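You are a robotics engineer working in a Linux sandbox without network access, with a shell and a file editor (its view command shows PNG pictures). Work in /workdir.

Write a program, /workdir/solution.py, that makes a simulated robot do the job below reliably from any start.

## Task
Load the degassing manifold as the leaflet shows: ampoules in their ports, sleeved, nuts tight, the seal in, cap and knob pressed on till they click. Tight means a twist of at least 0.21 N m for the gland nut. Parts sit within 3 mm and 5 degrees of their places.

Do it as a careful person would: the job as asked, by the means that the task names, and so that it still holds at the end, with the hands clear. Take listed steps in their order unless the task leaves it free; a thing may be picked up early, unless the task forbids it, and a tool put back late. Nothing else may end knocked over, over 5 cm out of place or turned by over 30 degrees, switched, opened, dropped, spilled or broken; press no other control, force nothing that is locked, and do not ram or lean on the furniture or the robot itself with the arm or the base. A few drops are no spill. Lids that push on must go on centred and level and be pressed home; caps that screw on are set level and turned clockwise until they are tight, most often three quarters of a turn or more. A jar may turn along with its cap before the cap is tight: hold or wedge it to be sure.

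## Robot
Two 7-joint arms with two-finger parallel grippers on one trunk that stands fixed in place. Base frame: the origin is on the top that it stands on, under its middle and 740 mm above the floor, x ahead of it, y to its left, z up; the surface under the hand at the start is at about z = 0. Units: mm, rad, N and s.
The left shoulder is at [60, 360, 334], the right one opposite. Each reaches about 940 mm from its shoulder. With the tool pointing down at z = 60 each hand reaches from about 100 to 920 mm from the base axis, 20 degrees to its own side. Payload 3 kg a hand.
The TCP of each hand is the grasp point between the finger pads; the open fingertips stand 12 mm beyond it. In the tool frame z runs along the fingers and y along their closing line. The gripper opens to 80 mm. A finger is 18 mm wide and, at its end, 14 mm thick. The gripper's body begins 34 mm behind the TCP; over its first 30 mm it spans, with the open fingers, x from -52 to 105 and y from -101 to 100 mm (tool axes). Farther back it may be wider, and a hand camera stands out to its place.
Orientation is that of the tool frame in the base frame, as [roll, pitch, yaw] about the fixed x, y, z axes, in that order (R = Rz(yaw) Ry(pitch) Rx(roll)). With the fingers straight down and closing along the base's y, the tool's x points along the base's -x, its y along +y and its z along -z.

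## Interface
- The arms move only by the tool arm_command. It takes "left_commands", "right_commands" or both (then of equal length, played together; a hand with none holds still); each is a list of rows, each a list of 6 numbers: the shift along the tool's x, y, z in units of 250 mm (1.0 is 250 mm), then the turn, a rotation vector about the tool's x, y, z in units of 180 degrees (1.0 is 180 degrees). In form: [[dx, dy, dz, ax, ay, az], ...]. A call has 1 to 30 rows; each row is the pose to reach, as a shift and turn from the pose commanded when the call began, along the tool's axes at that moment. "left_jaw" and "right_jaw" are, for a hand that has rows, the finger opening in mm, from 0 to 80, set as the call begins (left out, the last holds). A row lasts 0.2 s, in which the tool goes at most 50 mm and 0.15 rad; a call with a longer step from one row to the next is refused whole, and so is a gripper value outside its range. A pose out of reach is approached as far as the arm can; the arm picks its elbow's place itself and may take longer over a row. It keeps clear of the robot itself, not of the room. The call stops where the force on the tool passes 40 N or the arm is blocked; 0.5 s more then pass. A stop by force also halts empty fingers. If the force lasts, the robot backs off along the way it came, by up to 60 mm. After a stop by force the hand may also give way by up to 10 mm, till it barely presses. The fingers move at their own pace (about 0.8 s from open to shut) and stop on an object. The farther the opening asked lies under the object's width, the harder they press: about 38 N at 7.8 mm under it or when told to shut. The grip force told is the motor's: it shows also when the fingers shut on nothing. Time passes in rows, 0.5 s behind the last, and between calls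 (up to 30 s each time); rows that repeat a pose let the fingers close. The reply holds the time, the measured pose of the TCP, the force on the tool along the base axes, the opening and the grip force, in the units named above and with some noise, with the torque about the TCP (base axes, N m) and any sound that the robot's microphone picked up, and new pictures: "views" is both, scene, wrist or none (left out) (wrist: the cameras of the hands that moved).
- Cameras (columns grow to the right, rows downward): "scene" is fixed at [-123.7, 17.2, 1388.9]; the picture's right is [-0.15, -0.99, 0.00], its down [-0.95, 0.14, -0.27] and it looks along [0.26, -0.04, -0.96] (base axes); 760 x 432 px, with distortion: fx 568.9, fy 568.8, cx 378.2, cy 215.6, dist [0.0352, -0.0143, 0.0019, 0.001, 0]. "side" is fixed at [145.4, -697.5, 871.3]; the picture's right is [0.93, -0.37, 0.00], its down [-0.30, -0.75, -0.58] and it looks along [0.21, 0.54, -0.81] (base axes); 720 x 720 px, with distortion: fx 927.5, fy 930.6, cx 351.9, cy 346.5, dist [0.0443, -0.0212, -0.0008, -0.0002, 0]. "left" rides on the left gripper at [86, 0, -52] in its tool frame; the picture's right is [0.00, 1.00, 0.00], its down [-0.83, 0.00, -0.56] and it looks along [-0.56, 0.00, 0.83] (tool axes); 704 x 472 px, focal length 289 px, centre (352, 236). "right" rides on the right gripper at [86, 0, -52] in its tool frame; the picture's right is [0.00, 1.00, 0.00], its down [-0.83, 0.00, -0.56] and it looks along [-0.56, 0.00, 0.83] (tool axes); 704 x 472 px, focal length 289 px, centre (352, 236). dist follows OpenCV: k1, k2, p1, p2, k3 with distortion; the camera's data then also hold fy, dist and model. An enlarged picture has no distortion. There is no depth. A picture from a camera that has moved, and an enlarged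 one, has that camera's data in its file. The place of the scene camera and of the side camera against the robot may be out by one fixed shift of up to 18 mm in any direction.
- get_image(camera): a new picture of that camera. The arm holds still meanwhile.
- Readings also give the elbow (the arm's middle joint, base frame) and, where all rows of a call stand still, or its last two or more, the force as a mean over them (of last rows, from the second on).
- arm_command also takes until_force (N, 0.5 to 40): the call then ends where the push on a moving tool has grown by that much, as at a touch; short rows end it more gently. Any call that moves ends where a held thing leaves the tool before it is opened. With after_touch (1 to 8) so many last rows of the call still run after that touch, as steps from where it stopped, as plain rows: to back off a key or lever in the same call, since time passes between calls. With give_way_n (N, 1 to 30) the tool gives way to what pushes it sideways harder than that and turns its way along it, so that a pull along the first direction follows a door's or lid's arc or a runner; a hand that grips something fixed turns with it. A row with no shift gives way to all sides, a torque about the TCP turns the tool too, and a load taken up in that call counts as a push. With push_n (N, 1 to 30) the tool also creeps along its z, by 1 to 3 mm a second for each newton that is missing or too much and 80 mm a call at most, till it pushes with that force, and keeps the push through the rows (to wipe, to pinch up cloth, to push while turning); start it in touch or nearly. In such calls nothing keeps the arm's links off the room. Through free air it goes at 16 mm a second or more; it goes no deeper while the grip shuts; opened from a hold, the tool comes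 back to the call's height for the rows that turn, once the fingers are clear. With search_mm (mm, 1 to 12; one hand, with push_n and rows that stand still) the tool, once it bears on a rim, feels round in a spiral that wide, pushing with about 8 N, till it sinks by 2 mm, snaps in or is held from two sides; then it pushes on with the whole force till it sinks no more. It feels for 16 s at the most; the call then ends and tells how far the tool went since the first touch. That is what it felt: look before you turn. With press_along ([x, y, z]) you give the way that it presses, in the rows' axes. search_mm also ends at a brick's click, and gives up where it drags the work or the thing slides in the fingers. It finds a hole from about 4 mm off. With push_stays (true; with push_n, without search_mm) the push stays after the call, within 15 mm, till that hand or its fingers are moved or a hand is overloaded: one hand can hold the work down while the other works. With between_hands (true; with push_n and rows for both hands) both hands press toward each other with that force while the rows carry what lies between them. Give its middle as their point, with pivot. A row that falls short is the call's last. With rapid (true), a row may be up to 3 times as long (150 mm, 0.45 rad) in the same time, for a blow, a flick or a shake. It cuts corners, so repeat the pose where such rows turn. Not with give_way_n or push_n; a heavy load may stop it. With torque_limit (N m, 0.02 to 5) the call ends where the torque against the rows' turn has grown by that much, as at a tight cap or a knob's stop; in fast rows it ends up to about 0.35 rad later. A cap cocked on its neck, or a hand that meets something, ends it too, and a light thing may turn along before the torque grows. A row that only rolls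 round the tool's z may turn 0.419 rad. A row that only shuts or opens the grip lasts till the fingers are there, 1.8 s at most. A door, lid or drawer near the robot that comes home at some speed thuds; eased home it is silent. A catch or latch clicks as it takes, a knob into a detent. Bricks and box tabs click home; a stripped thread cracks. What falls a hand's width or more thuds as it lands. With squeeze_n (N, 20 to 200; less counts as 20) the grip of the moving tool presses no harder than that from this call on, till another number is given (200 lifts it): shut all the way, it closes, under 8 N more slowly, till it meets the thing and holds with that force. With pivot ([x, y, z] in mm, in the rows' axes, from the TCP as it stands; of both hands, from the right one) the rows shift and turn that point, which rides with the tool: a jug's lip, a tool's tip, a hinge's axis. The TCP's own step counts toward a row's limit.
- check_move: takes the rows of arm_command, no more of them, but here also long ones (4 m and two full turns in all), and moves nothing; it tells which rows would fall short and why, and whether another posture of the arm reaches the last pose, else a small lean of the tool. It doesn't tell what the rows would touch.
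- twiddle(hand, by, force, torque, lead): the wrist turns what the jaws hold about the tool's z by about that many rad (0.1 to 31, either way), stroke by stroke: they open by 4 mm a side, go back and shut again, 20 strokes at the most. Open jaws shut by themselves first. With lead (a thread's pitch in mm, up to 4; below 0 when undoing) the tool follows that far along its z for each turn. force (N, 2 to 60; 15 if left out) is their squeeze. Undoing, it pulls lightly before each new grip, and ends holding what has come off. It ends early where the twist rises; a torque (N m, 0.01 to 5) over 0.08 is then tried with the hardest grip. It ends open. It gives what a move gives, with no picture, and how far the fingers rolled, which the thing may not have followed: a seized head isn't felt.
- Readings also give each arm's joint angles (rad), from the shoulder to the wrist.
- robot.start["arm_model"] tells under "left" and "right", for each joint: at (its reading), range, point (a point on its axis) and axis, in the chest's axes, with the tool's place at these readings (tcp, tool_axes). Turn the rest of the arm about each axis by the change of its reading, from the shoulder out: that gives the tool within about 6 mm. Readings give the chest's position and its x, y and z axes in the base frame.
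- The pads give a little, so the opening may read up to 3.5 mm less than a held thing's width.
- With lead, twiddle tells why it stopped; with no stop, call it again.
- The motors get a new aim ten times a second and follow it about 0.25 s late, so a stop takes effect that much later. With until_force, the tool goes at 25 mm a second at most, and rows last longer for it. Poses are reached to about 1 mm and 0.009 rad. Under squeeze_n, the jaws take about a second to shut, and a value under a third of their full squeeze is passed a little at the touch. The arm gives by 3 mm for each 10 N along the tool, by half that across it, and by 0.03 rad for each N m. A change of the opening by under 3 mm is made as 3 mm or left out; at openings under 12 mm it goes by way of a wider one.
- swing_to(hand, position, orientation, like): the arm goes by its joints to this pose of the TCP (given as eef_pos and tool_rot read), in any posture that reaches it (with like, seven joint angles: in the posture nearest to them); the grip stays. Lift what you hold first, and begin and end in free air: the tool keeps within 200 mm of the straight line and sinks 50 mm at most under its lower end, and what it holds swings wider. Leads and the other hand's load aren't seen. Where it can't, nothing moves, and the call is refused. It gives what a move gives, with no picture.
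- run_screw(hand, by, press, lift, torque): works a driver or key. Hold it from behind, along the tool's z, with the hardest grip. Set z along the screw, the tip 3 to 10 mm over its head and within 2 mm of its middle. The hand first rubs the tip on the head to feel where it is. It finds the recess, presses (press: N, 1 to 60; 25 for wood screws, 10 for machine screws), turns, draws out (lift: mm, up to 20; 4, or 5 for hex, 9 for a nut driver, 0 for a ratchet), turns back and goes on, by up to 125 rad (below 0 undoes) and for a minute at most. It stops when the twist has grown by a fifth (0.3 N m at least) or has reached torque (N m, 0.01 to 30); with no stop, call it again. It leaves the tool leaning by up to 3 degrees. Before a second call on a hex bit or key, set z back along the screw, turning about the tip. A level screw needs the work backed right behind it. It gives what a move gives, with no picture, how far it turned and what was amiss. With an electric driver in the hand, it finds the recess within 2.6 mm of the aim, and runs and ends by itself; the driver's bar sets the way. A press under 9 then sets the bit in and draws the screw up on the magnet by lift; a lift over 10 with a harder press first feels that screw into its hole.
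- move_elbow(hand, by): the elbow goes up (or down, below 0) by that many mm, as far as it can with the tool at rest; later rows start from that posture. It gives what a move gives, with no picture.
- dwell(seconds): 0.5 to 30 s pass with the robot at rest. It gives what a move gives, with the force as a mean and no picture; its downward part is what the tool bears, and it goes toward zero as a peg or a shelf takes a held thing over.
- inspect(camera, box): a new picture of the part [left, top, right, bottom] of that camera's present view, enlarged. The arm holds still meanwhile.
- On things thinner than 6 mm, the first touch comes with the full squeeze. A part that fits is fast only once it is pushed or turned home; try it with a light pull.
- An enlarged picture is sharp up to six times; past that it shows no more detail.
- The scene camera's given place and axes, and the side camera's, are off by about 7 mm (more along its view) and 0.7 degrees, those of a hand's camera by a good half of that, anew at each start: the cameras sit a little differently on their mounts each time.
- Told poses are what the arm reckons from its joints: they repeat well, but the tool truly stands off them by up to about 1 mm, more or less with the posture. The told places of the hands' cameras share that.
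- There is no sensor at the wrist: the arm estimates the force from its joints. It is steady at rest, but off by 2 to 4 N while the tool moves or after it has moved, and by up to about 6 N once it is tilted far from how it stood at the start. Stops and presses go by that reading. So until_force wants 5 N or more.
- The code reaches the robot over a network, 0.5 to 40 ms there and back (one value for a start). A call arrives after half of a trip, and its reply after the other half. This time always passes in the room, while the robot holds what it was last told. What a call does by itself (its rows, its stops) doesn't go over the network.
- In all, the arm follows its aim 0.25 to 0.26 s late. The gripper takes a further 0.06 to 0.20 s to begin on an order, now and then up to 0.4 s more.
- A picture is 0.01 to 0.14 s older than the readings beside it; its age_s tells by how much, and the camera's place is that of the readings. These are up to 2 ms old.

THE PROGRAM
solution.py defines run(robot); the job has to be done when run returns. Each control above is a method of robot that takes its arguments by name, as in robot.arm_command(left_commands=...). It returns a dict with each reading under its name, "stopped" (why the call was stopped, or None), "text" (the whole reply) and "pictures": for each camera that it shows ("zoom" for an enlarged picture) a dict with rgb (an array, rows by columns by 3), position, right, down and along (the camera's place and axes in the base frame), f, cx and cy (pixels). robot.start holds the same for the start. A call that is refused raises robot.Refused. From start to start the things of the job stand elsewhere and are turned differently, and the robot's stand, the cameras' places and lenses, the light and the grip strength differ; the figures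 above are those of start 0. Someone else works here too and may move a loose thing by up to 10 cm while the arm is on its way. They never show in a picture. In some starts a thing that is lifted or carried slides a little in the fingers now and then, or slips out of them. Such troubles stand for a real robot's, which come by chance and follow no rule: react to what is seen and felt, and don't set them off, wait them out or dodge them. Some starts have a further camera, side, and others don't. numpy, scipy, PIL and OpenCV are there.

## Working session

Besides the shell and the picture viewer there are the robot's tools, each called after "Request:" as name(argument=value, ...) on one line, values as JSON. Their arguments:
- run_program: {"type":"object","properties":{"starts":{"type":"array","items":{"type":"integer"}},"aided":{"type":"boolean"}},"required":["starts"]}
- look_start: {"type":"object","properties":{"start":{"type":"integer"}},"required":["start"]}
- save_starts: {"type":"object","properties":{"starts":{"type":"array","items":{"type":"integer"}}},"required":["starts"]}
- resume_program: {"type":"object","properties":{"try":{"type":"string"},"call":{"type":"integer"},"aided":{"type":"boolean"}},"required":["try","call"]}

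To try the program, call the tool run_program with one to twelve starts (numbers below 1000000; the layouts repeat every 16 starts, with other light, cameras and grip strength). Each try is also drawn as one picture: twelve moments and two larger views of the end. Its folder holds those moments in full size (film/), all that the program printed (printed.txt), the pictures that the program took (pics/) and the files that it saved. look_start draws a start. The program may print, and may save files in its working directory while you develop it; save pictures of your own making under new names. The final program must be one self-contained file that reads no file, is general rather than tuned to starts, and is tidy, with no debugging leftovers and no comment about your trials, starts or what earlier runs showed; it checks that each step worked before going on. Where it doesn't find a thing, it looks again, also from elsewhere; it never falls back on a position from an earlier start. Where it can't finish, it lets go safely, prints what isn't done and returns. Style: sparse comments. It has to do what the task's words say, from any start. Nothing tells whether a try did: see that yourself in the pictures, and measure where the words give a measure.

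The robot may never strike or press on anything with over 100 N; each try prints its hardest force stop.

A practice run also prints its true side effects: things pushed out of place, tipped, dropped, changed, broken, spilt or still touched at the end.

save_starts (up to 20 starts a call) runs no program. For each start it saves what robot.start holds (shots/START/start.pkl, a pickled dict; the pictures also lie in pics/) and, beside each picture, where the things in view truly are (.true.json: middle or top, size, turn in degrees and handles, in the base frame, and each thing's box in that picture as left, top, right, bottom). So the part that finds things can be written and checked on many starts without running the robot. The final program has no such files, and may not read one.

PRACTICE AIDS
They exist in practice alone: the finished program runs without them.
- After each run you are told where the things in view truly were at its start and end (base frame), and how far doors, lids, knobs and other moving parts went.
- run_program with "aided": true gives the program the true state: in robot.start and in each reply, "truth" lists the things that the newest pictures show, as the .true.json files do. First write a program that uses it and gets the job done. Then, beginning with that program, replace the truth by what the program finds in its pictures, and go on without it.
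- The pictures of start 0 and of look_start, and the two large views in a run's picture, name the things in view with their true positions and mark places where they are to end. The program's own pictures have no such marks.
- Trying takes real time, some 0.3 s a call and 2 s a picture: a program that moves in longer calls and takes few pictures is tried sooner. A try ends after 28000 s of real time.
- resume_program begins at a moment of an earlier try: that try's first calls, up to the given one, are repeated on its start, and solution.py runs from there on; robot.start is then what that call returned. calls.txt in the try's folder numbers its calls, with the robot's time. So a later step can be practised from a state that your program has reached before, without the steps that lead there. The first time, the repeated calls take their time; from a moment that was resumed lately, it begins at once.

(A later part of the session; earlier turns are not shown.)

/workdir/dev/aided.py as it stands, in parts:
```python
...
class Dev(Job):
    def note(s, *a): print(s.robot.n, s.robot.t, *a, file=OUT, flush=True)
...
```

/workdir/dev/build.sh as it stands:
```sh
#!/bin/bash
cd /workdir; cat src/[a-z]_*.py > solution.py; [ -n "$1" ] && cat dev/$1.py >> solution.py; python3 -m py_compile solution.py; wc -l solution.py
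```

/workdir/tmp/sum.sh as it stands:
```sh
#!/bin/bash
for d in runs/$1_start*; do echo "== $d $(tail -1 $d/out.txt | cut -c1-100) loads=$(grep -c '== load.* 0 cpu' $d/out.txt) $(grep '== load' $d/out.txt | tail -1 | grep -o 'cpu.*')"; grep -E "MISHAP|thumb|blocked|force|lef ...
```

View /workdir/runs/020_start34/film.png

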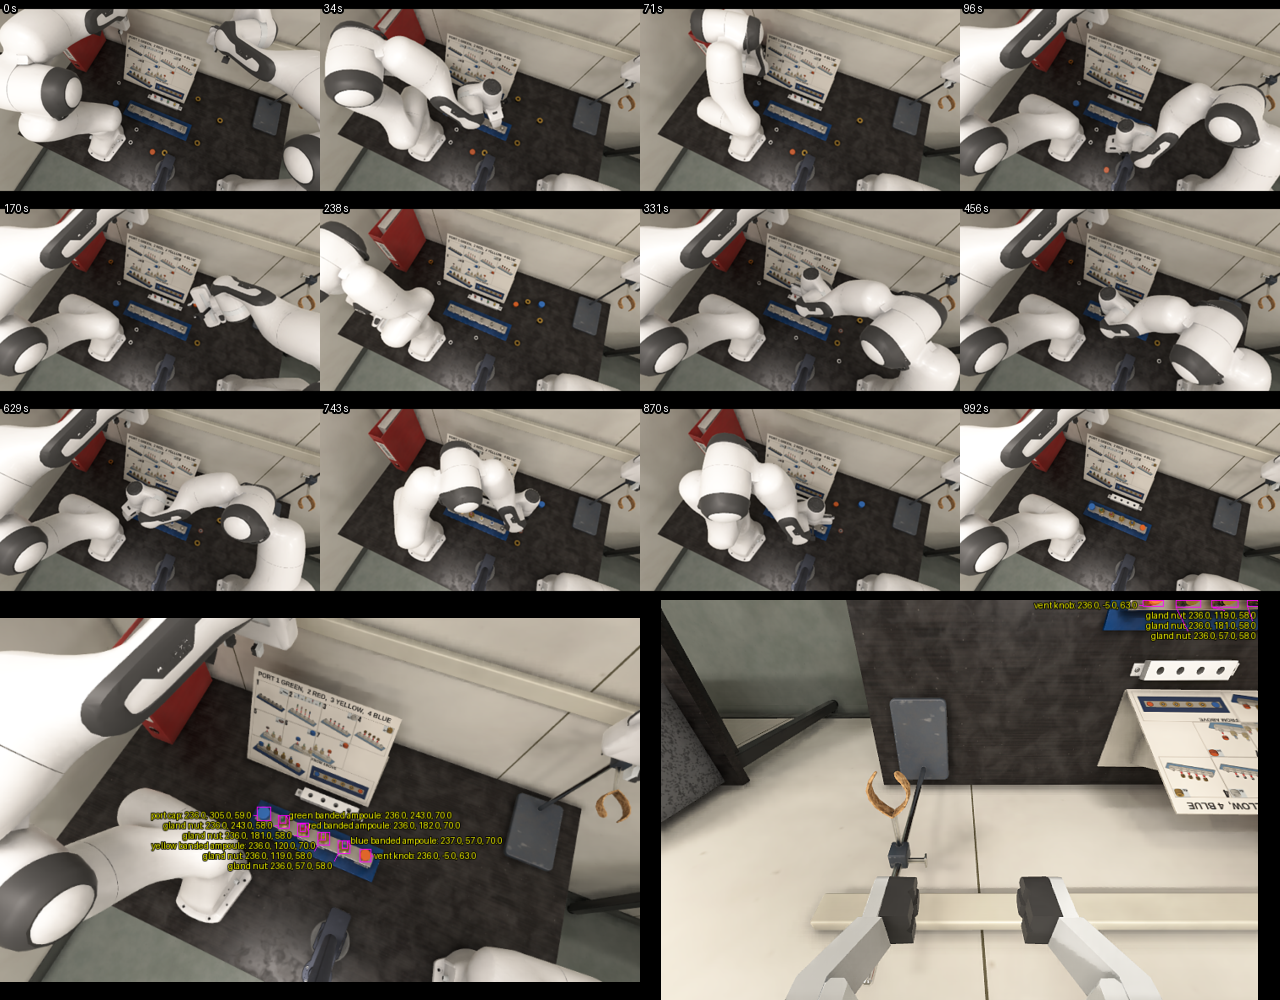

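```bash
cd /workdir
cp -r src /tmp/src_v2; sed -n '/^296 /,/^322 /p' runs/020_start35/out.txt | cut -c1-210 | head -30; echo; grep -n -A14 "^4[0-3] " runs/020_start35/out.txt | cut -c1-200 | grep -v swing | head -14; echo; awk '$1>=398 && $1<=440' runs/020_start33/out.txt | grep -v swing | cut -c1-200
```

```text
13:42 52.5 picked <brass nut [-0.1  0.  19.8] [ 0. -0. -1.]> 30.1
15-44 55.6 MISHAP clear_corners 0 the part slipped out of the fingers
16-44 55.6 gaze [ 275.1 -297.1   87.9] 280 [('nut', 'brass')]
18-47 59.1   fallen [<brass nut [ 249.9 -286.    15. ] [-0.34  0.94  0.  ]>] missing []
19-47 59.1 gaze [ 246.08 -275.16   15.  ] 190 []
21-50 62.0 free <white sleeve [234.4 386.5   0. ] [0. 0. 1.]> <right cost 2.9 at [236. 385.  71.] z [-0.31  0.31 -0.9 ] y [-0.71 -0.71  0.  ] open 36.0>
26-56 73.9 approach <white sleeve [234.4 386.5   0. ] [0. 0. 1.]> <white sleeve [234.7 386.6   0. ] [0. 0. 1.]> <right cost 2.9 at [237. 385.  71.] z [-0.31  0.31 -0.9 ] y [-0.71 -0.71  0.  ] open 36.
27-61 80.6 picked <white sleeve [ 4.6  0.  15.5] [-0.44 -0.   -0.9 ]> 20.2

402 553.2 arm_command ['stopped in row 4 (left hand): the held thing left the tool; the comman']
403 554.8 MISHAP load 0 the part slipped out of the fingers
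403 554.8 == load nut brass -93 1 cpu 31.6
403 554.8 gaze [ 326.8 -238.2   74.9] 280 [('nut', 'brass')]
406 557.4   fallen [<brass nut [ 283.9 -229.3   15. ] [ 0.89 -0.45  0.  ]>] missing []
406 557.4 gaze [ 294.18 -234.48   15.  ] 190 []
409 560.5 free <brass nut [ 283.4 -229.2   15. ] [ 0.91 -0.43  0.  ]> <left cost -17.2 at [ 296. -235.   71.] z [-0.39  0.18 -0.9 ] y [-0.43 -0.91  0.  ] open 46.0>
412 565.0 MISHAP load 1 the nut has been moved
412 565.0 == load nut brass -93 2 cpu 34.5
412 565.0 free <brass nut [ 303.8 -238.9   15. ] [-0.91  0.42  0.  ]> <left cost -15.7 at [ 291. -233.   71.] z [ 0.39 -0.18 -0.9 ] y [0.42 0.91 0.  ] open 46.0>
416 574.1 approach <brass nut [ 303.8 -238.9   15. ] [-0.91  0.42  0.  ]> <brass nut [ 305.  -239.7   15. ] [-0.9   0.43  0.  ]> <left cost -15.7 at [ 292. -234.   71.] z [ 0.39 -0.19 -0.9 ] y [0.43 0
421 580.4 picked <brass nut [-12.1   0.    6.7] [ 0.9  -0.   -0.43]> 30.7
429 592.6 put <brass nut [ 166.4 -110.1    0. ] [0. 0. 1.]> <left cost 1.6 at [ 167. -110.   72.] z [-0.55  0.55 -0.62] y [0.71 0.71 0.  ] open 46.7>
433 596.4 approach <brass nut [ 166.4 -110.1    0. ] [0. 0. 1.]> <brass nut [ 167.2 -111.     0. ] [0. 0. 1.]> <left cost 2.5 at [ 167. -111.   75.] z [ 0.  0. -1.] y [ 0.87 -0.5   0.  ] open 46.0>
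438 602.6 picked <brass nut [ 0.3  0.  20.3] [ 0. -0. -1.]> 30.7
```

```bash
cd /workdir && wc -l src/*.py dev/log.py && awk '$1>=296 && $1<=322' runs/020_start35/out.txt | cut -c1-220
```

```text
   85 src/a_head.py
  261 src/b_arm.py
  217 src/c_view.py
  132 src/c_wpart.py
  194 src/d_bench.py
  284 src/e_rig.py
  370 src/f_job.py
   50 dev/log.py
 1593 total
307 408.2 stroke 4.2 1 [-0.7 -0.8  0.7] [335.6  31.4  71.3]
312 412.9 stroke 1.8 2 [ 2.  -2.3 -1.6] [336.2  31.1  72.1]
313 413.8 arm_command ['stops so far: 1, the hardest at 40 N', 'stopped in row 1 (left hand): the force on the tool passed its limit a']
313 413.8 MISHAP load 0 the left arm was held up
314 414.9 arm_command ['stops so far: 1, the hardest at 40 N']
314 414.9 == load nut brass 31 1 cpu 22.0
315 416.2 swing_to ['stops so far: 1, the hardest at 40 N']
315 416.2   swing True left [336.  31. 175.] [ 0.78 -0.07  0.1   2.62  0.    0.59 -1.04]
316 417.4 swing_to ['stops so far: 1, the hardest at 40 N']
316 417.4   swing True left [337.  31. 148.] [ 0.87  0.   -0.    2.63 -0.    0.51 -0.7 ]
317 418.1 arm_command ['stops so far: 1, the hardest at 40 N']
319 419.1 arm_command ['stops so far: 1, the hardest at 40 N']
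320 420.1 arm_command ['stops so far: 1, the hardest at 40 N']
321 422.8 arm_command ['stops so far: 1, the hardest at 40 N']
322 423.7 arm_command ['stops so far: 1, the hardest at 40 N']
```

```bash
cd /workdir && cat src/a_head.py src/b_arm.py
```

```text
"""Loads the degassing manifold as its leaflet shows, guided by the two hand cameras."""
from collections import namedtuple
from dataclasses import dataclass, replace

import cv2
import numpy as np
from scipy.sparse.csgraph import dijkstra
from scipy.spatial.transform import Rotation

# Sizes in mm. grip: TCP over the part's foot; entry and seat: its foot as it meets its place and when home.
Kind = namedtuple("Kind", "colour radius height grip squeeze entry seat push")
KINDS = {
    "ampoule": Kind(None, 6, 64, 45, 20, 54, 38, 7),
    "sleeve": Kind("white", 10, 12, 16, 20, 102, 54, 7),
    "nut": Kind("brass", 15, 23, 20, 30, 102, 51.5, 7),
    "seal": Kind("brown", 14, 12, 16.5, 25, 58, 54, 12),
    "cap": Kind("blue", 18, 20, 16, 60, 66, 49, 22),
    "knob": Kind("orange", 15, 18, 16, 60, 66, 54, 24),
}
# What shows of each kind, as radius and height from its foot up. Of an ampoule, that is its band.
PROFILES = {
    "ampoule": [(6.1, 36.9), (6.1, 58.2)],
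    "sleeve": [(6.5, 0), (10, 0), (10, 12), (6.5, 12)],
    "nut": [(10.8, 0), (15, 0), (15.5, 23), (6.6, 23)],
    "seal": [(14, 5.3), (14, 7.3), (13.3, 8.3), (7.5, 8.3), (7.5, 12.3), (4.9, 12.3)],
    "cap": [(15.5, 0), (18, 0), (18, 19), (17, 20), (0, 20)],
    "knob": [(4.5, 0.7), (15, 0.7), (15, 16.6), (13, 18.6), (0, 18.6)],
    "port": [(10.25, 38), (10.25, 54), (7, 54)],
    "gauge": [(15, 55), (15, 58), (8.7, 58)],
    "vent": [(12, 38), (12, 52), (4, 52), (4, 66), (0, 66)],
}
# Places along the manifold, from its middle.
PORTS = (93, 31, -31, -93)
GAUGE, VENT = 155, -155
FITTINGS = {**dict.fromkeys(PORTS, "port"), GAUGE: "gauge", VENT: "vent"}
LEAFLET_COLOURS = ("green", "red", "yellow", "blue")
STEPS = ([("ampoule", colour, along) for colour, along in zip(LEAFLET_COLOURS, PORTS)]
         + [(name, KINDS[name].colour, along) for name in ("sleeve", "nut") for along in PORTS]
         + [("seal", "brown", GAUGE), ("cap", "blue", GAUGE), ("knob", "orange", VENT)])
ONE_WAY_UP = ("nut", "cap", "knob")
NUT_HOME = 47.5
UP, CLOSING = np.array([0.0, 0.0, 1.0]), np.array([0.0, 1.0, 0.0])
CAMERA_PLACE = np.array([86.4, 0, -51.5])
CAMERA_AXES = np.array([[0, 1, 0], [-0.8274, 0, -0.5616], [-0.5616, 0, 0.8274]])


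class Mishap(Exception):
    """A step did not work and may be tried again."""


def unit(v):
    return v / np.linalg.norm(v, axis=-1, keepdims=True)


def level(v):
    return unit(v * [1, 1, 0])


def wrap(angle):
    return (angle + np.pi) % (2 * np.pi) - np.pi


def spin(rotvec):
    return Rotation.from_rotvec(rotvec).as_matrix()


def tool_axes(yaw, lean=0.0):
    """Fingers down; at yaw 0 the camera is on the robot's side, and a positive lean raises it."""
    return spin(np.multiply.outer(yaw, UP)) @ np.diag([-1.0, 1, -1]) @ spin([0, lean, 0])


def grid(*axes):
    return np.stack(np.meshgrid(*axes, indexing="ij"), -1).reshape(-1, len(axes)).astype(float)


def placed(points, pose):
    """Points of a thing that stands at pose (x, y, yaw), in the base frame."""
    return np.asarray(points, float) @ spin(pose[2] * UP).T + [pose[0], pose[1], 0]


def ring(radius, z, y=0.0, count=36):
    angle = np.arange(count) * 2 * np.pi / count
    return np.c_[radius * np.cos(angle), y + radius * np.sin(angle), np.full(count, z)]


# Upright solid: a rectangle widened by radius; slope leans its front face back.
Prism = namedtuple("Prism", "x y top radius half_x half_y yaw slope", defaults=(0, 0, 0, 0))
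# How an arm stands at the start of a straight move.
Plan = namedtuple("Plan", "cost arm q position axes opening", defaults=(None,))
# Room that the hand keeps from things and over the bench.
TRAVEL, WORK = (12, 34), (2, 1)


def gap(prisms, points, radii=0.0):
    """Least distance of each set of points (or balls) from the prisms, counted up to 40 mm."""
    radii = np.broadcast_to(radii, points.shape[:-1])
    least = np.full(points.shape[:-1], 40.0)
    for b in prisms:
        dx, dy, z = points[..., 0] - b.x, points[..., 1] - b.y, points[..., 2]
        reach = radii + b.radius + np.hypot(b.half_x, b.half_y) + 40
        near = (z - radii < b.top + 40) & (abs(dx) < reach) & (abs(dy) < reach)
        dx, dy, z = dx[near], dy[near], z[near]
        u, v = dx * np.cos(b.yaw) + dy * np.sin(b.yaw), dy * np.cos(b.yaw) - dx * np.sin(b.yaw)
        u = np.maximum(u - b.half_x, (b.slope * z - u - b.half_x) / np.hypot(1, b.slope))
        v = abs(v) - b.half_y
        side = np.hypot(np.maximum(u, 0), np.maximum(v, 0)) + np.minimum(np.maximum(u, v), 0) - b.radius
        distance = np.hypot(np.maximum(side, 0), np.maximum(z - b.top, 0))
        inside = np.minimum(np.maximum(side, z - b.top), 0)
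        least[near] = np.minimum(least[near], distance + inside - radii[near])
    return least.min(-1)


def hand_points(opening):
    """Points on the gripper's outside, in the tool frame."""
    half = opening / 2
    return np.vstack([
        grid([-20, -7, 7, 20], np.linspace(-102, 102, 18), [-34]),
        grid([-26, 26], np.linspace(-102, 102, 9), [-62, -105]),
        grid([-52, -30], [-16, 0, 16], [-42, -76]),
        grid([-11, 0, 11], [-13, 0, 13], [-11, 11]) @ spin([0, -0.6, 0]).T + [93, 0, -65],
        [[45, 0, -82], [65, 0, -74]],
        grid([-9, 0, 9], [-half - 14, -half, half, half + 14], [12, 2, -8]),
        grid([-11, 11], [-half - 26, half + 26], [-24]),
    ])


def balls(a, b, radius, count):
    return np.c_[np.linspace(a, b, count), np.full(count, radius)]


class Arm:
    """One arm's kinematics and shape, and what it was last told."""

    def __init__(self, start, side):
        model, chest = start["arm_model"][side], np.array(start["chest position"])
        self.side, self.sign = side, 1 if side == "left" else -1
        self.zero = np.array(model["at"])
        self.low, self.high = np.array(model["range"]).T
        self.points, self.axes = model["point"] + chest, unit(np.array(model["axis"]))
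        self.tcp = model["tcp"] + chest
        self.tool = Rotation.from_matrix(np.transpose(model["tool_axes"])).as_matrix()
        self.shoulder, _, upper, elbow, wrist, _, flange = self.points
        s, a, z = self.shoulder, self.axes, self.tool[:, 2]
        fore, plate = a[4] * np.sign(a[4] @ (wrist - elbow)), -self.sign * a[5]
        hand = np.vstack([balls([0, -70, -70], [0, 70, -70], 42, 5), [[93, 0, -65, 20], [0, 0, -10, 30]]])
        hand[:, :3] = hand[:, :3] @ self.tool.T + self.tcp
        links = [
            (0, balls(s - 72 * a[1], s + 72 * a[1], 60, 5)),
            (2, balls(s, upper - 60 * unit(upper - s), 60, 6)),
            (3, balls(elbow - 56 * a[3], elbow + 56 * a[3], 58, 3)),
            (4, balls(wrist - 310 * fore, wrist - 170 * fore, 58, 4)),
            (4, balls(wrist - 150 * fore + 45 * plate, wrist + 78 * plate, 52, 4)),
            (5, balls(wrist, flange - 107 * z, 50, 3)),
            (5, balls(flange - 145 * z, flange - 30 * z, 46, 4)),
            (6, hand),
        ]
        self.link = np.concatenate([[k] * len(b) for k, b in links])
        self.centres, self.radii = np.hsplit(np.vstack([b for _, b in links]), [3])
        self.radii = self.radii[:, 0]
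        self.read(start)
        self.aim = self.pose
        self.mount, self.cast = np.zeros(6), np.ones(3)
        self.held = None
        position, axes = np.array([[370.0, 330 * self.sign, 550]]), tool_axes(np.zeros(1))
        q = self.solve(position, axes, self.seeds(position, axes, False)[1][:1], 30)[0]
        self.parking = Plan(0, self, q[0], position[0], axes[0])

    def read(self, reply):
        value = lambda name: np.array(reply[f"{self.side}_{name}"], float)
        self.q, self.width = value("joint angles"), float(value("gripper_width"))
        self.pose = value("eef_pos"), Rotation.from_euler("xyz", value("tool_rot")).as_matrix()
        self.force = value("ft_force")

    def frames(self, q):
        turn, shift, turns, shifts = np.eye(3), np.zeros(3), [], []
        for axis, point, angle in zip(self.axes, self.points, (q - self.zero).T):
            k, angle = np.cross(np.eye(3), axis), angle[:, None, None]
            joint = np.eye(3) + np.sin(angle) * k + (1 - np.cos(angle)) * (k @ k)
            shift = shift + (turn @ (point - joint @ point)[..., None])[..., 0]
            turn = turn @ joint
            turns.append(turn)
            shifts.append(shift)
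        return np.stack(turns, 1), np.stack(shifts, 1)

    def forward(self, q):
        turns, shifts = self.frames(q)
        return turns[:, 6] @ self.tcp + shifts[:, 6], turns[:, 6] @ self.tool

    def shape(self, q):
        turns, shifts = self.frames(q)
        return (turns[:, self.link] @ self.centres[..., None])[..., 0] + shifts[:, self.link]

    def solve(self, position, axes, q, rounds):
        """Postures for the given tool poses, from the postures q, and which of them were found."""
        middle = (self.low + self.high) / 2
        for _ in range(rounds):
            turns, shifts = self.frames(q)
            tcp = turns[:, 6] @ self.tcp + shifts[:, 6]
            twist = Rotation.from_matrix(axes @ (turns[:, 6] @ self.tool).transpose(0, 2, 1)).as_rotvec()
            error = np.c_[(position - tcp) / 300, twist]
            about = (turns @ self.axes[..., None])[..., 0]
            pivots = (turns @ self.points[..., None])[..., 0] + shifts
            jacobian = np.concatenate([np.cross(about, tcp[:, None] - pivots) / 300, about], 2)
            normal = jacobian.transpose(0, 2, 1) @ jacobian + 3e-4 * np.eye(6)
            step = (jacobian @ np.linalg.solve(normal, error[..., None]))[..., 0]
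            q = middle + wrap(q + step / np.maximum(1, abs(step).max(1, keepdims=True) / 0.4) - middle)
            q[:, 3] = np.maximum(q[:, 3], 0.52)
        return q, abs(error).max(1) < 2e-3

    def seeds(self, position, axes, unusual):
        """Starting postures for each tool pose: the plain one, or many with the elbow and wrist turned."""
        if unusual:
            q = np.random.default_rng(0).uniform([-1.7, -0.3, 0, 1.5, -3, -0.5, 0], [1.7, 1.3, 1, 2.9, 3, 2, 0], (40, 7))
            q[:, 2] = -q[:, 0] * (0.5 + q[:, 2] / 2)
        else:
            q = np.array([[-0.7 * turn, 0.3, turn, 2, 0, 0.8, 0] for turn in (0, -0.5, 0.5)])
        index = np.repeat(np.arange(len(axes)), len(q))
        q = np.tile(q, (len(axes), 1))
        out = position[index] - self.shoulder
        q[:, 0] += self.axes[0, 2] * np.arctan2(out[:, 1], out[:, 0])
        rest = self.forward(q)[1].transpose(0, 2, 1) @ axes[index]
        roll = np.arctan2(rest[:, 1, 0] - rest[:, 0, 1], rest[:, 0, 0] + rest[:, 1, 1])
        q[:, 6] = roll * np.sign(self.axes[6] @ self.tool[:, 2])
        return index, q

    def freedom(self, q):
        return np.minimum(q - self.low, self.high - q).min(-1)


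class Planner:
    """Chooses postures and ways that keep the arms off the bench's things and each other."""

    def __init__(self, arms):
        self.arms = arms
        self.trunk = [Prism(0, 0, 60, 52), Prism(-15, 0, 130, 50), Prism(-40, 0, 2000, 45)]
        self.trunk_corners = [np.vstack([ring(45, 0), ring(45, 330)])]
        for arm in arms:
            x, y, _ = arm.shoulder
            self.trunk += [Prism(x, y, 125, 107), Prism(x, y, 280, 86)]
            self.trunk_corners += [grid([-100, 68], [y - 98, y + 98], [0, 30]), np.vstack([ring(70, 0, y), ring(70, 330, y)]) + [x, 0, 0]]

    def hand_room(self, position, axes, points, things, margins):
        points = points @ axes.transpose(0, 2, 1) + position[:, None]
        return np.minimum.reduce([gap(things, points) - margins[0], gap(self.trunk, points) + 1, points[..., 2].min(1) - margins[1]])

    def arm_room(self, arm, q, things, other_parked=False):
        def apart(a, mine, b, theirs):
            distance = np.linalg.norm(a[:, :, None] - b[:, None], axis=-1) - mine[:, None] - theirs
            return distance.min((1, 2))

        other = next(a for a in self.arms if a is not arm)
        beside = other.shape((other.parking.q if other_parked else other.q)[None])
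        centres, link, radii = arm.shape(q), arm.link, arm.radii
        outer, hand, inner = (link >= 3) & (link < 6), link == 6, link < 3
        return np.minimum.reduce([
            gap(things, centres[:, outer], radii[outer]) - 12,
            gap(self.trunk, centres[:, outer], radii[outer]),
            (centres[:, outer, 2] - radii[outer]).min(1) - 15,
            apart(centres[:, link > 0], radii[link > 0], beside, other.radii) - 22,
            apart(centres[:, link > 4], radii[link > 4], centres[:, inner], radii[inner]) - 15,
            apart(centres[:, hand], radii[hand], centres[:, link == 4][:, :5], radii[link == 4][:5]) - 5,
        ])

    def options(self, arm, path, axes, opening, things, spared=(), unusual=False):
        """Plans, best first, for a straight path (positions by orientation) that starts in free air.

        Along the path the hand may come close to the things, and the spared ones don't count."""
        others, points = [b for b in things if b not in spared], hand_points(opening)
        room = self.hand_room(path[0], axes, points, things, TRAVEL)
        for position in path[1:]:
            room = np.minimum(room, self.hand_room(position, axes, points, others, WORK))
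        path, axes, room = path[:, room > 0], axes[room > 0], room[room > 0]
        if not len(axes):
            return []
        index, q = arm.seeds(path[0], axes, unusual)
        first, cost = q, 0.15 * np.maximum(0, 10 - room[index])
        for step, position in enumerate(path):
            q, found = arm.solve(position[index], axes[index], q, 8 if step else 30)
            first = first if step else q
            keep = found & (arm.freedom(q) > 0.07)
            if not keep.any():
                return []
            index, q, first, cost = index[keep], q[keep], first[keep], cost[keep]
            slack = self.arm_room(arm, q, things, other_parked=True)
            strain = 6 * np.maximum(0, 0.45 - arm.freedom(q)) + 3 * np.maximum(0, 0.9 - q[:, 3])
            cost = cost + (strain + 0.06 * np.maximum(0, 20 - slack)) / len(path) + np.where(slack > 0, 0, np.inf)
        cost += 0.3 * abs(first - arm.q).max(1) + 0.4 * abs(first[:, [2, 4]]).sum(1) + 0.1 * abs(first[:, 6] + 0.8)
        return [Plan(cost[i], arm, first[i], path[0, index[i]], axes[index[i]], opening)
                for i in np.argsort(cost) if np.isfinite(cost[i])]

    def room(self, arm, q, points, things, margins):
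        return np.minimum(self.hand_room(*arm.forward(q), points, things, margins), self.arm_room(arm, q, things))

    def stops(self, arm, goal):
        """Postures that a way from the present one to goal may lead through."""
        between = np.linspace(arm.q, goal, 5)
        position, axes = arm.forward(between)
        position[1:4] = np.linspace(position[0], position[4], 5)[1:4]
        inward = level(arm.shoulder - position)
        stops = [arm.solve(position + lift * UP + pull * inward, axes, between, 15)[0]
                 for lift in (0, 50, 130, 260) for pull in (-120, 0, 120)]
        hubs = grid([arm.q[0], goal[0], -0.3], [-0.5, 0], [0], [2.3], [0], [1.2], [arm.q[6], goal[6]])
        scatter = np.repeat(between, 8, 0) + np.random.default_rng(0).normal(0, 0.35, (40, 7))
        stops = np.vstack(stops + [hubs, scatter])
        return stops[arm.freedom(stops) > 0.08]

    def way(self, arm, goal, points, things, refused):
        """The postures to swing through, ending with goal."""
        def clear(a, b):
            if any(abs(np.r_[a, b] - pair).max() < 0.1 for pair in refused):
                return False
            q = np.linspace(a, b, int(abs(b - a).max() / 0.03) + 3)
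            tcp = arm.forward(q)[0]
            if np.linalg.norm(tcp - np.linspace(tcp[0], tcp[-1], len(q)), axis=1).max() > 170:
                return False
            if tcp[:, 2].min() < min(tcp[0, 2], tcp[-1, 2]) - 40:
                return False
            room = self.room(arm, q, points, things, TRAVEL)
            tight_ends = [min(room[i], 0) - 1 + 30 * abs(q - q[i]).max(1) for i in (0, -1)]
            return (room >= np.minimum(0, np.minimum(*tight_ends))).all()

        if clear(arm.q, goal):
            return [goal]
        stops = self.stops(arm, goal)
        nodes = np.vstack([arm.q, goal, stops[self.room(arm, stops, points, things, TRAVEL) > 5]])
        change = abs(nodes[:, None] - nodes)
        tilt = 1 + arm.forward(nodes)[1][:, 2, 2]
        time = 1 + change.max(2) + 0.3 * change.sum(2) + 4 * tilt
        checked = set()
        for _ in range(400):
            before = dijkstra(time, indices=0, return_predecessors=True)[1]
            if before[1] < 0:
                break
            route = [1]
            while route[0]:
                route.insert(0, before[route[0]])
            for leg in zip(route, route[1:]):
                if leg not in checked and not clear(*nodes[list(leg)]):
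                    time[leg] = 0
                    break
                checked.add(leg)
            else:
                return list(nodes[route[1:]])
        raise Mishap("there is no clear way for the arm")
```

```bash
cd /workdir && cat src/e_rig.py
```

```text
class Rig:
    """The robot's moves and pictures, among the things known to stand on the bench."""

    YAWS = np.arange(24) * np.pi / 12

    def __init__(self, robot):
        self.robot = robot
        self.arms = [Arm(robot.start, side) for side in ("left", "right")]
        self.planner = Planner(self.arms)
        self.bench = Bench()
        self.working = None
        self.shunned = []
        self.lost_at = np.zeros(3)
        self.clicked = self.fallen = False

    def persist(self, action, *arguments, tries=5):
        for attempt in range(tries):
            try:
                self.rise()
                return action(*arguments, attempt)
            except (Mishap, self.robot.Refused) as problem:
                trouble = problem
                self.note("MISHAP", action.__name__, attempt, problem)
        raise Mishap(trouble)

    def call(self, name, **arguments):
        reply = getattr(self.robot, name)(**arguments)
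        for arm in self.arms:
            arm.read(reply)
        self.clicked |= "snap" in reply["text"]
        return reply

    def look(self, arm, points=None):
        """A picture from the hand, enlarged on the given points."""
        if points is None:
            return View(self.robot.get_image(camera=arm.side)["pictures"][arm.side], arm)
        sample = self.robot.start["pictures"][arm.side]
        size = np.array(np.shape(sample["rgb"])[1::-1])
        tcp, axes = arm.pose
        local = ((points - tcp) @ axes - CAMERA_PLACE - arm.mount[:3]) @ CAMERA_AXES.T
        pixels = np.clip(sample["f"] * local[:, :2] / np.maximum(local[:, 2:], 1) + size / 2, 0, size)
        low, high = pixels.min(0), pixels.max(0)
        half = size / 2 * np.clip(((high - low) / size).max(), 0.2, 1)
        middle = np.clip((low + high) / 2, half, size - half)
        box = [int(round(v)) for v in (*(middle - half), *(middle + half))]
        return View(self.robot.inspect(camera=arm.side, box=box)["pictures"]["zoom"], arm)

    def play(self, arm, rows, end, **options):
        """Runs rows that lead to the pose end, and tells whether the touch that was asked for stopped them."""
        reply = self.call("arm_command", **{f"{arm.side}_commands": np.array(rows).tolist()}, **options)
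        short = "out of reach" in reply["text"]
        guided = any(name in options for name in ("until_force", "torque_limit", "push_n"))
        arm.aim = arm.pose if reply["stopped"] or short or "push_n" in options else end
        self.check_grip(arm, reply)
        if short or (reply["stopped"] and not guided):
            self.shunned.append(arm.q)
            raise Mishap(f"the {arm.side} arm was held up")
        return bool(reply["stopped"])

    def slide(self, arm, position, axes=None, step=30, rest=0, **options):
        start, start_axes = arm.aim
        axes = start_axes if axes is None else axes
        shift, turn = (position - start) @ start_axes, Rotation.from_matrix(start_axes.T @ axes).as_rotvec()
        count = int(np.clip(np.ceil(max(np.linalg.norm(shift) / step, np.linalg.norm(turn) / 0.12)), 1, 30 - rest))
        share = np.minimum(np.arange(1, count + rest + 1) / count, 1)
        return self.play(arm, np.outer(share, np.r_[shift / 250, turn / np.pi]), (position, axes), **options)

    def to_height(self, arm, z, **options):
        return self.slide(arm, np.r_[arm.aim[0][:2], z], **options)

    def roll(self, arm, angle, step=0.41, rest=0, **options):
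        """Turns the tool about its own axis; with the fingers down, a positive angle is clockwise."""
        count = max(1, int(np.ceil(abs(angle) / step)))
        share = np.minimum(np.arange(1, count + rest + 1) / count, 1)
        end = arm.aim[0], arm.aim[1] @ spin(angle * UP)
        return self.play(arm, np.outer(share, [0, 0, 0, 0, 0, angle / np.pi]), end, **options)

    def settle(self, arm, **options):
        self.play(arm, np.zeros((1, 6)), arm.aim, **options)

    def jaws(self, arm, opening, **options):
        arm.held = None
        self.settle(arm, **{f"{arm.side}_jaw": float(opening)}, **options)

    def grip(self, arm, width, squeeze):
        """Shuts the fingers and tells whether they hold something that wide."""
        self.jaws(arm, 0, squeeze_n=squeeze)
        for _ in range(3):
            before = arm.width
            self.settle(arm)
            if abs(arm.width - before) < 0.8:
                break
        return -3.5 < arm.width - width < 2

    def check_grip(self, arm, reply):
        if arm.held and "left the tool" in reply["text"]:
            self.call("dwell", seconds=1)
        if arm.held and arm.width < arm.held.width(CLOSING) - 5:
            arm.held, self.lost_at, self.fallen = None, arm.pose[0], True
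            raise Mishap("the part slipped out of the fingers")

    def outline(self, arm):
        """Points on the hand and on what it holds, with room for that to slide."""
        points = hand_points(arm.width)
        return np.vstack([points, arm.held.hull(), arm.held.hull() + 14 * UP]) if arm.held else points

    def plans(self, arm, corners, axes, opening, spared=(), unusual=False):
        """Plans for straight moves from corner to corner, each given once or for each orientation."""
        corners = [np.broadcast_to(corner, (len(axes), 3)) for corner in corners]
        legs = [np.linspace(a, b, 2 + int(np.linalg.norm(b - a, axis=1).max() / 30))[1:] for a, b in zip(corners, corners[1:])]
        plans = self.planner.options(arm, np.vstack([corners[:1]] + legs), axes, opening, self.bench.things(), spared, unusual)
        return [p for p in plans if all(abs(p.q - q).max() > 0.5 for q in self.shunned)]

    def easiest(self, plans):
        return min(plans, key=lambda plan: plan.cost + (plan.arm is not self.working))

    def travel(self, plan):
        arm, refused = plan.arm, []
        if self.working not in (None, arm):
            self.park()
        self.working = arm
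        for _ in range(16):
            try:
                way = self.planner.way(arm, plan.q, self.outline(arm), self.bench.things(), refused)
            except Mishap:
                break
            for q in way:
                if not self.swing(arm, q):
                    leg = np.r_[arm.q, q]
                    shares = (0.6, 0.35, 0.8) if abs(q - arm.q).max() > 0.3 else ()
                    if not any(self.swing(arm, arm.q + share * (q - arm.q)) for share in shares):
                        refused.append(leg)
                    break
            else:
                return
        self.shunned.append(plan.q)
        raise Mishap(f"the {arm.side} arm cannot get there")

    def swing(self, arm, q):
        """Goes to a posture, and tells whether the robot took the order."""
        position, axes = (v[0] for v in arm.forward(q[None]))
        try:
            reply = self.call("swing_to", hand=arm.side, position=position.tolist(), like=q.tolist(),
                              orientation=Rotation.from_matrix(axes).as_euler("xyz").tolist())
        except self.robot.Refused:
            return False
        arm.aim = arm.pose if reply["stopped"] else (position, axes)
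        self.check_grip(arm, reply)
        if reply["stopped"]:
            raise Mishap(f"the {arm.side} arm was held up")
        return True

    def rise(self):
        """Takes the working hand straight up until it is free to travel."""
        arm = self.working
        if arm and self.bench.manifold is not None:
            position, axes = arm.aim
            heights = position + grid([0], [0], np.arange(0, 101, 10))
            room = self.planner.hand_room(heights, axes[None], self.outline(arm), self.bench.things(), TRAVEL)
            if room[0] < -3:
                self.slide(arm, heights[np.minimum(room, 0).argmax()], step=12)

    def park(self):
        if self.working:
            self.travel(self.working.parking)
            self.working = None

    def roll_range(self, arm, opening, spared=()):
        """How far the tool can turn back and on about its axis where it stands."""
        position, axes = arm.aim
        things = self.bench.things()
        others = [b for b in things if b not in spared]
        limits = []
        for step in (-0.1, 0.1):
            turned = axes @ spin(np.outer(np.arange(1, 56) * step, UP))
            q = arm.q + np.outer(np.arange(1, 56) * step * np.sign(arm.axes[6] @ arm.tool[:, 2]), np.eye(7)[6])
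            room = self.planner.hand_room(position[None], turned, hand_points(opening), others, (1, 1))
            free = (room > 0) & (self.planner.arm_room(arm, q, things) > -3)
            free &= np.minimum(q[:, 6] - arm.low[6], arm.high[6] - q[:, 6]) > 0.5
            free[:np.argmax(free[:8])] = True
            limits.append(step * np.argmin(np.r_[free, False]))
        return limits


class Lookout(Rig):
    """Finds the things on the bench."""

    def hover(self, arms, positions, axes):
        """Takes a hand to whichever of the poses is easiest, and gives its arm."""
        plans = [plan for arm in arms for plan in self.plans(arm, [positions], axes, arm.width)[:1]]
        if not plans:
            raise Mishap("there is no place to look from")
        self.travel(self.easiest(plans))
        self.settle(self.working)
        return self.working

    def survey(self):
        for arm in self.arms:
            self.to_height(arm, 410, step=45)
        wide, close, manifolds = self.persist(self.overlook), [], []
        for arm in self.arms[::-1]:
            self.persist(self.calibrate, arm)
            manifolds.append(self.bench.manifold)
            close += self.persist(self.scan, arm)
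        for view in wide:
            view.correct(view.arm.mount)
        self.bench.manifold = np.mean(manifolds, 0)
        self.bench.refine_fixtures(wide)
        for view in close:
            self.notice(view)
        self.lost_at = self.bench.place(0)

    def overlook(self, attempt):
        views = []
        for arm in self.arms:
            position = [330 + 50 * attempt, arm.sign * (200 + 80 * (attempt % 2)), 420 + 15 * attempt]
            self.hover([arm], position, tool_axes(np.zeros(1), 0.4))
            picture = self.robot.get_image(camera=arm.side)["pictures"][arm.side]
            arm.cast = colour_cast(picture)
            views.append(View(picture, arm))
        if not self.bench.find_fixtures(views):
            raise Mishap("the manifold, its rack and its leaflet are not all in sight")
        return views

    def calibrate(self, arm, attempt):
        spots = placed(grid([0, 30], np.linspace(-60, 60, 5) * (1 + attempt % 3), [150]), self.bench.manifold)
        self.hover([arm], np.repeat(spots, 8, 0), tool_axes(np.tile(self.YAWS[::3], 10)))
        self.shunned = [arm.q]
        back, on = self.roll_range(arm, arm.width)
        views = []
        for angle in (back, (on - back) / 2, (on - back) / 2):
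            self.roll(arm, angle, rest=2)
            views.append(self.look(arm))
        arm.mount = self.bench.fit_mount(views)
        self.shunned = []

    def scan(self, arm, attempt):
        """Pictures of one side of the bench."""
        x, y, _ = self.bench.manifold
        spots = grid(x + np.array([-20, 20, 60]), y + arm.sign * np.array([100, 170]), [340 + 20 * attempt])
        self.hover([arm], spots, tool_axes(np.zeros(6), 0.35))
        return [self.look(arm, grid(xs, y + arm.sign * np.array([-40, 470]), [0])) for xs in ((20, x + 30), (x - 30, x + 280))]

    def notice(self, view, thorough=False):
        if view.arm.held:
            view.hide([view.arm.held.moved(drop * UP).moved(*view.tool).hull() for drop in (0, 7, 14)])
        self.bench.find_parts(view, self.planner.trunk_corners, thorough)

    def gaze(self, spot, height):
        """A picture from over the spot, or from as near to that as a hand can go; None if none can."""
        axes = np.tile(tool_axes(self.YAWS[::2] + np.random.uniform(0, 0.5), 0.4), (6, 1, 1))
        for offset in (20, 70, 130):
            eyes = np.repeat(spot * [1, 1, 0] + ring(offset, height, count=6), 12, 0)
            try:
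                return self.look(self.hover(self.arms, eyes - axes @ CAMERA_PLACE, axes))
            except Mishap:
                self.rise()

    def search(self):
        """Looks over the bench, from where a part was last known outward, until none is missing."""
        spots = self.bench.place(0) + grid([-160, 10, 180], np.arange(-400, 401, 200), [0])
        spots = np.vstack([self.lost_at + ring(70, 0, count=3), spots])
        spots = [self.lost_at, *sorted(spots, key=lambda spot: np.linalg.norm((spot - self.lost_at)[:2]))]
        for height, thorough in ((280, self.fallen), (215, True)):
            for spot in spots:
                if not self.bench.missing():
                    self.fallen = False
                    return
                view = self.gaze(spot, height)
                if view:
                    self.notice(view, thorough)
                    self.confirm_fallen()
        raise Mishap("it cannot find the " + " or the ".join(name for name, _ in self.bench.missing()))

    def confirm_fallen(self):
        """Takes a closer look at each part that seems to have fallen over."""
        for part in [p for p in self.bench.loose if not p.upright]:
            view = self.gaze(part.middle, 190)
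            if part in self.bench.loose:
                self.bench.loose.remove(part)
                if view:
                    self.bench.recognise(view, self.bench.guesses(part.focus, [(part.kind, part.colour)]), 8)
```

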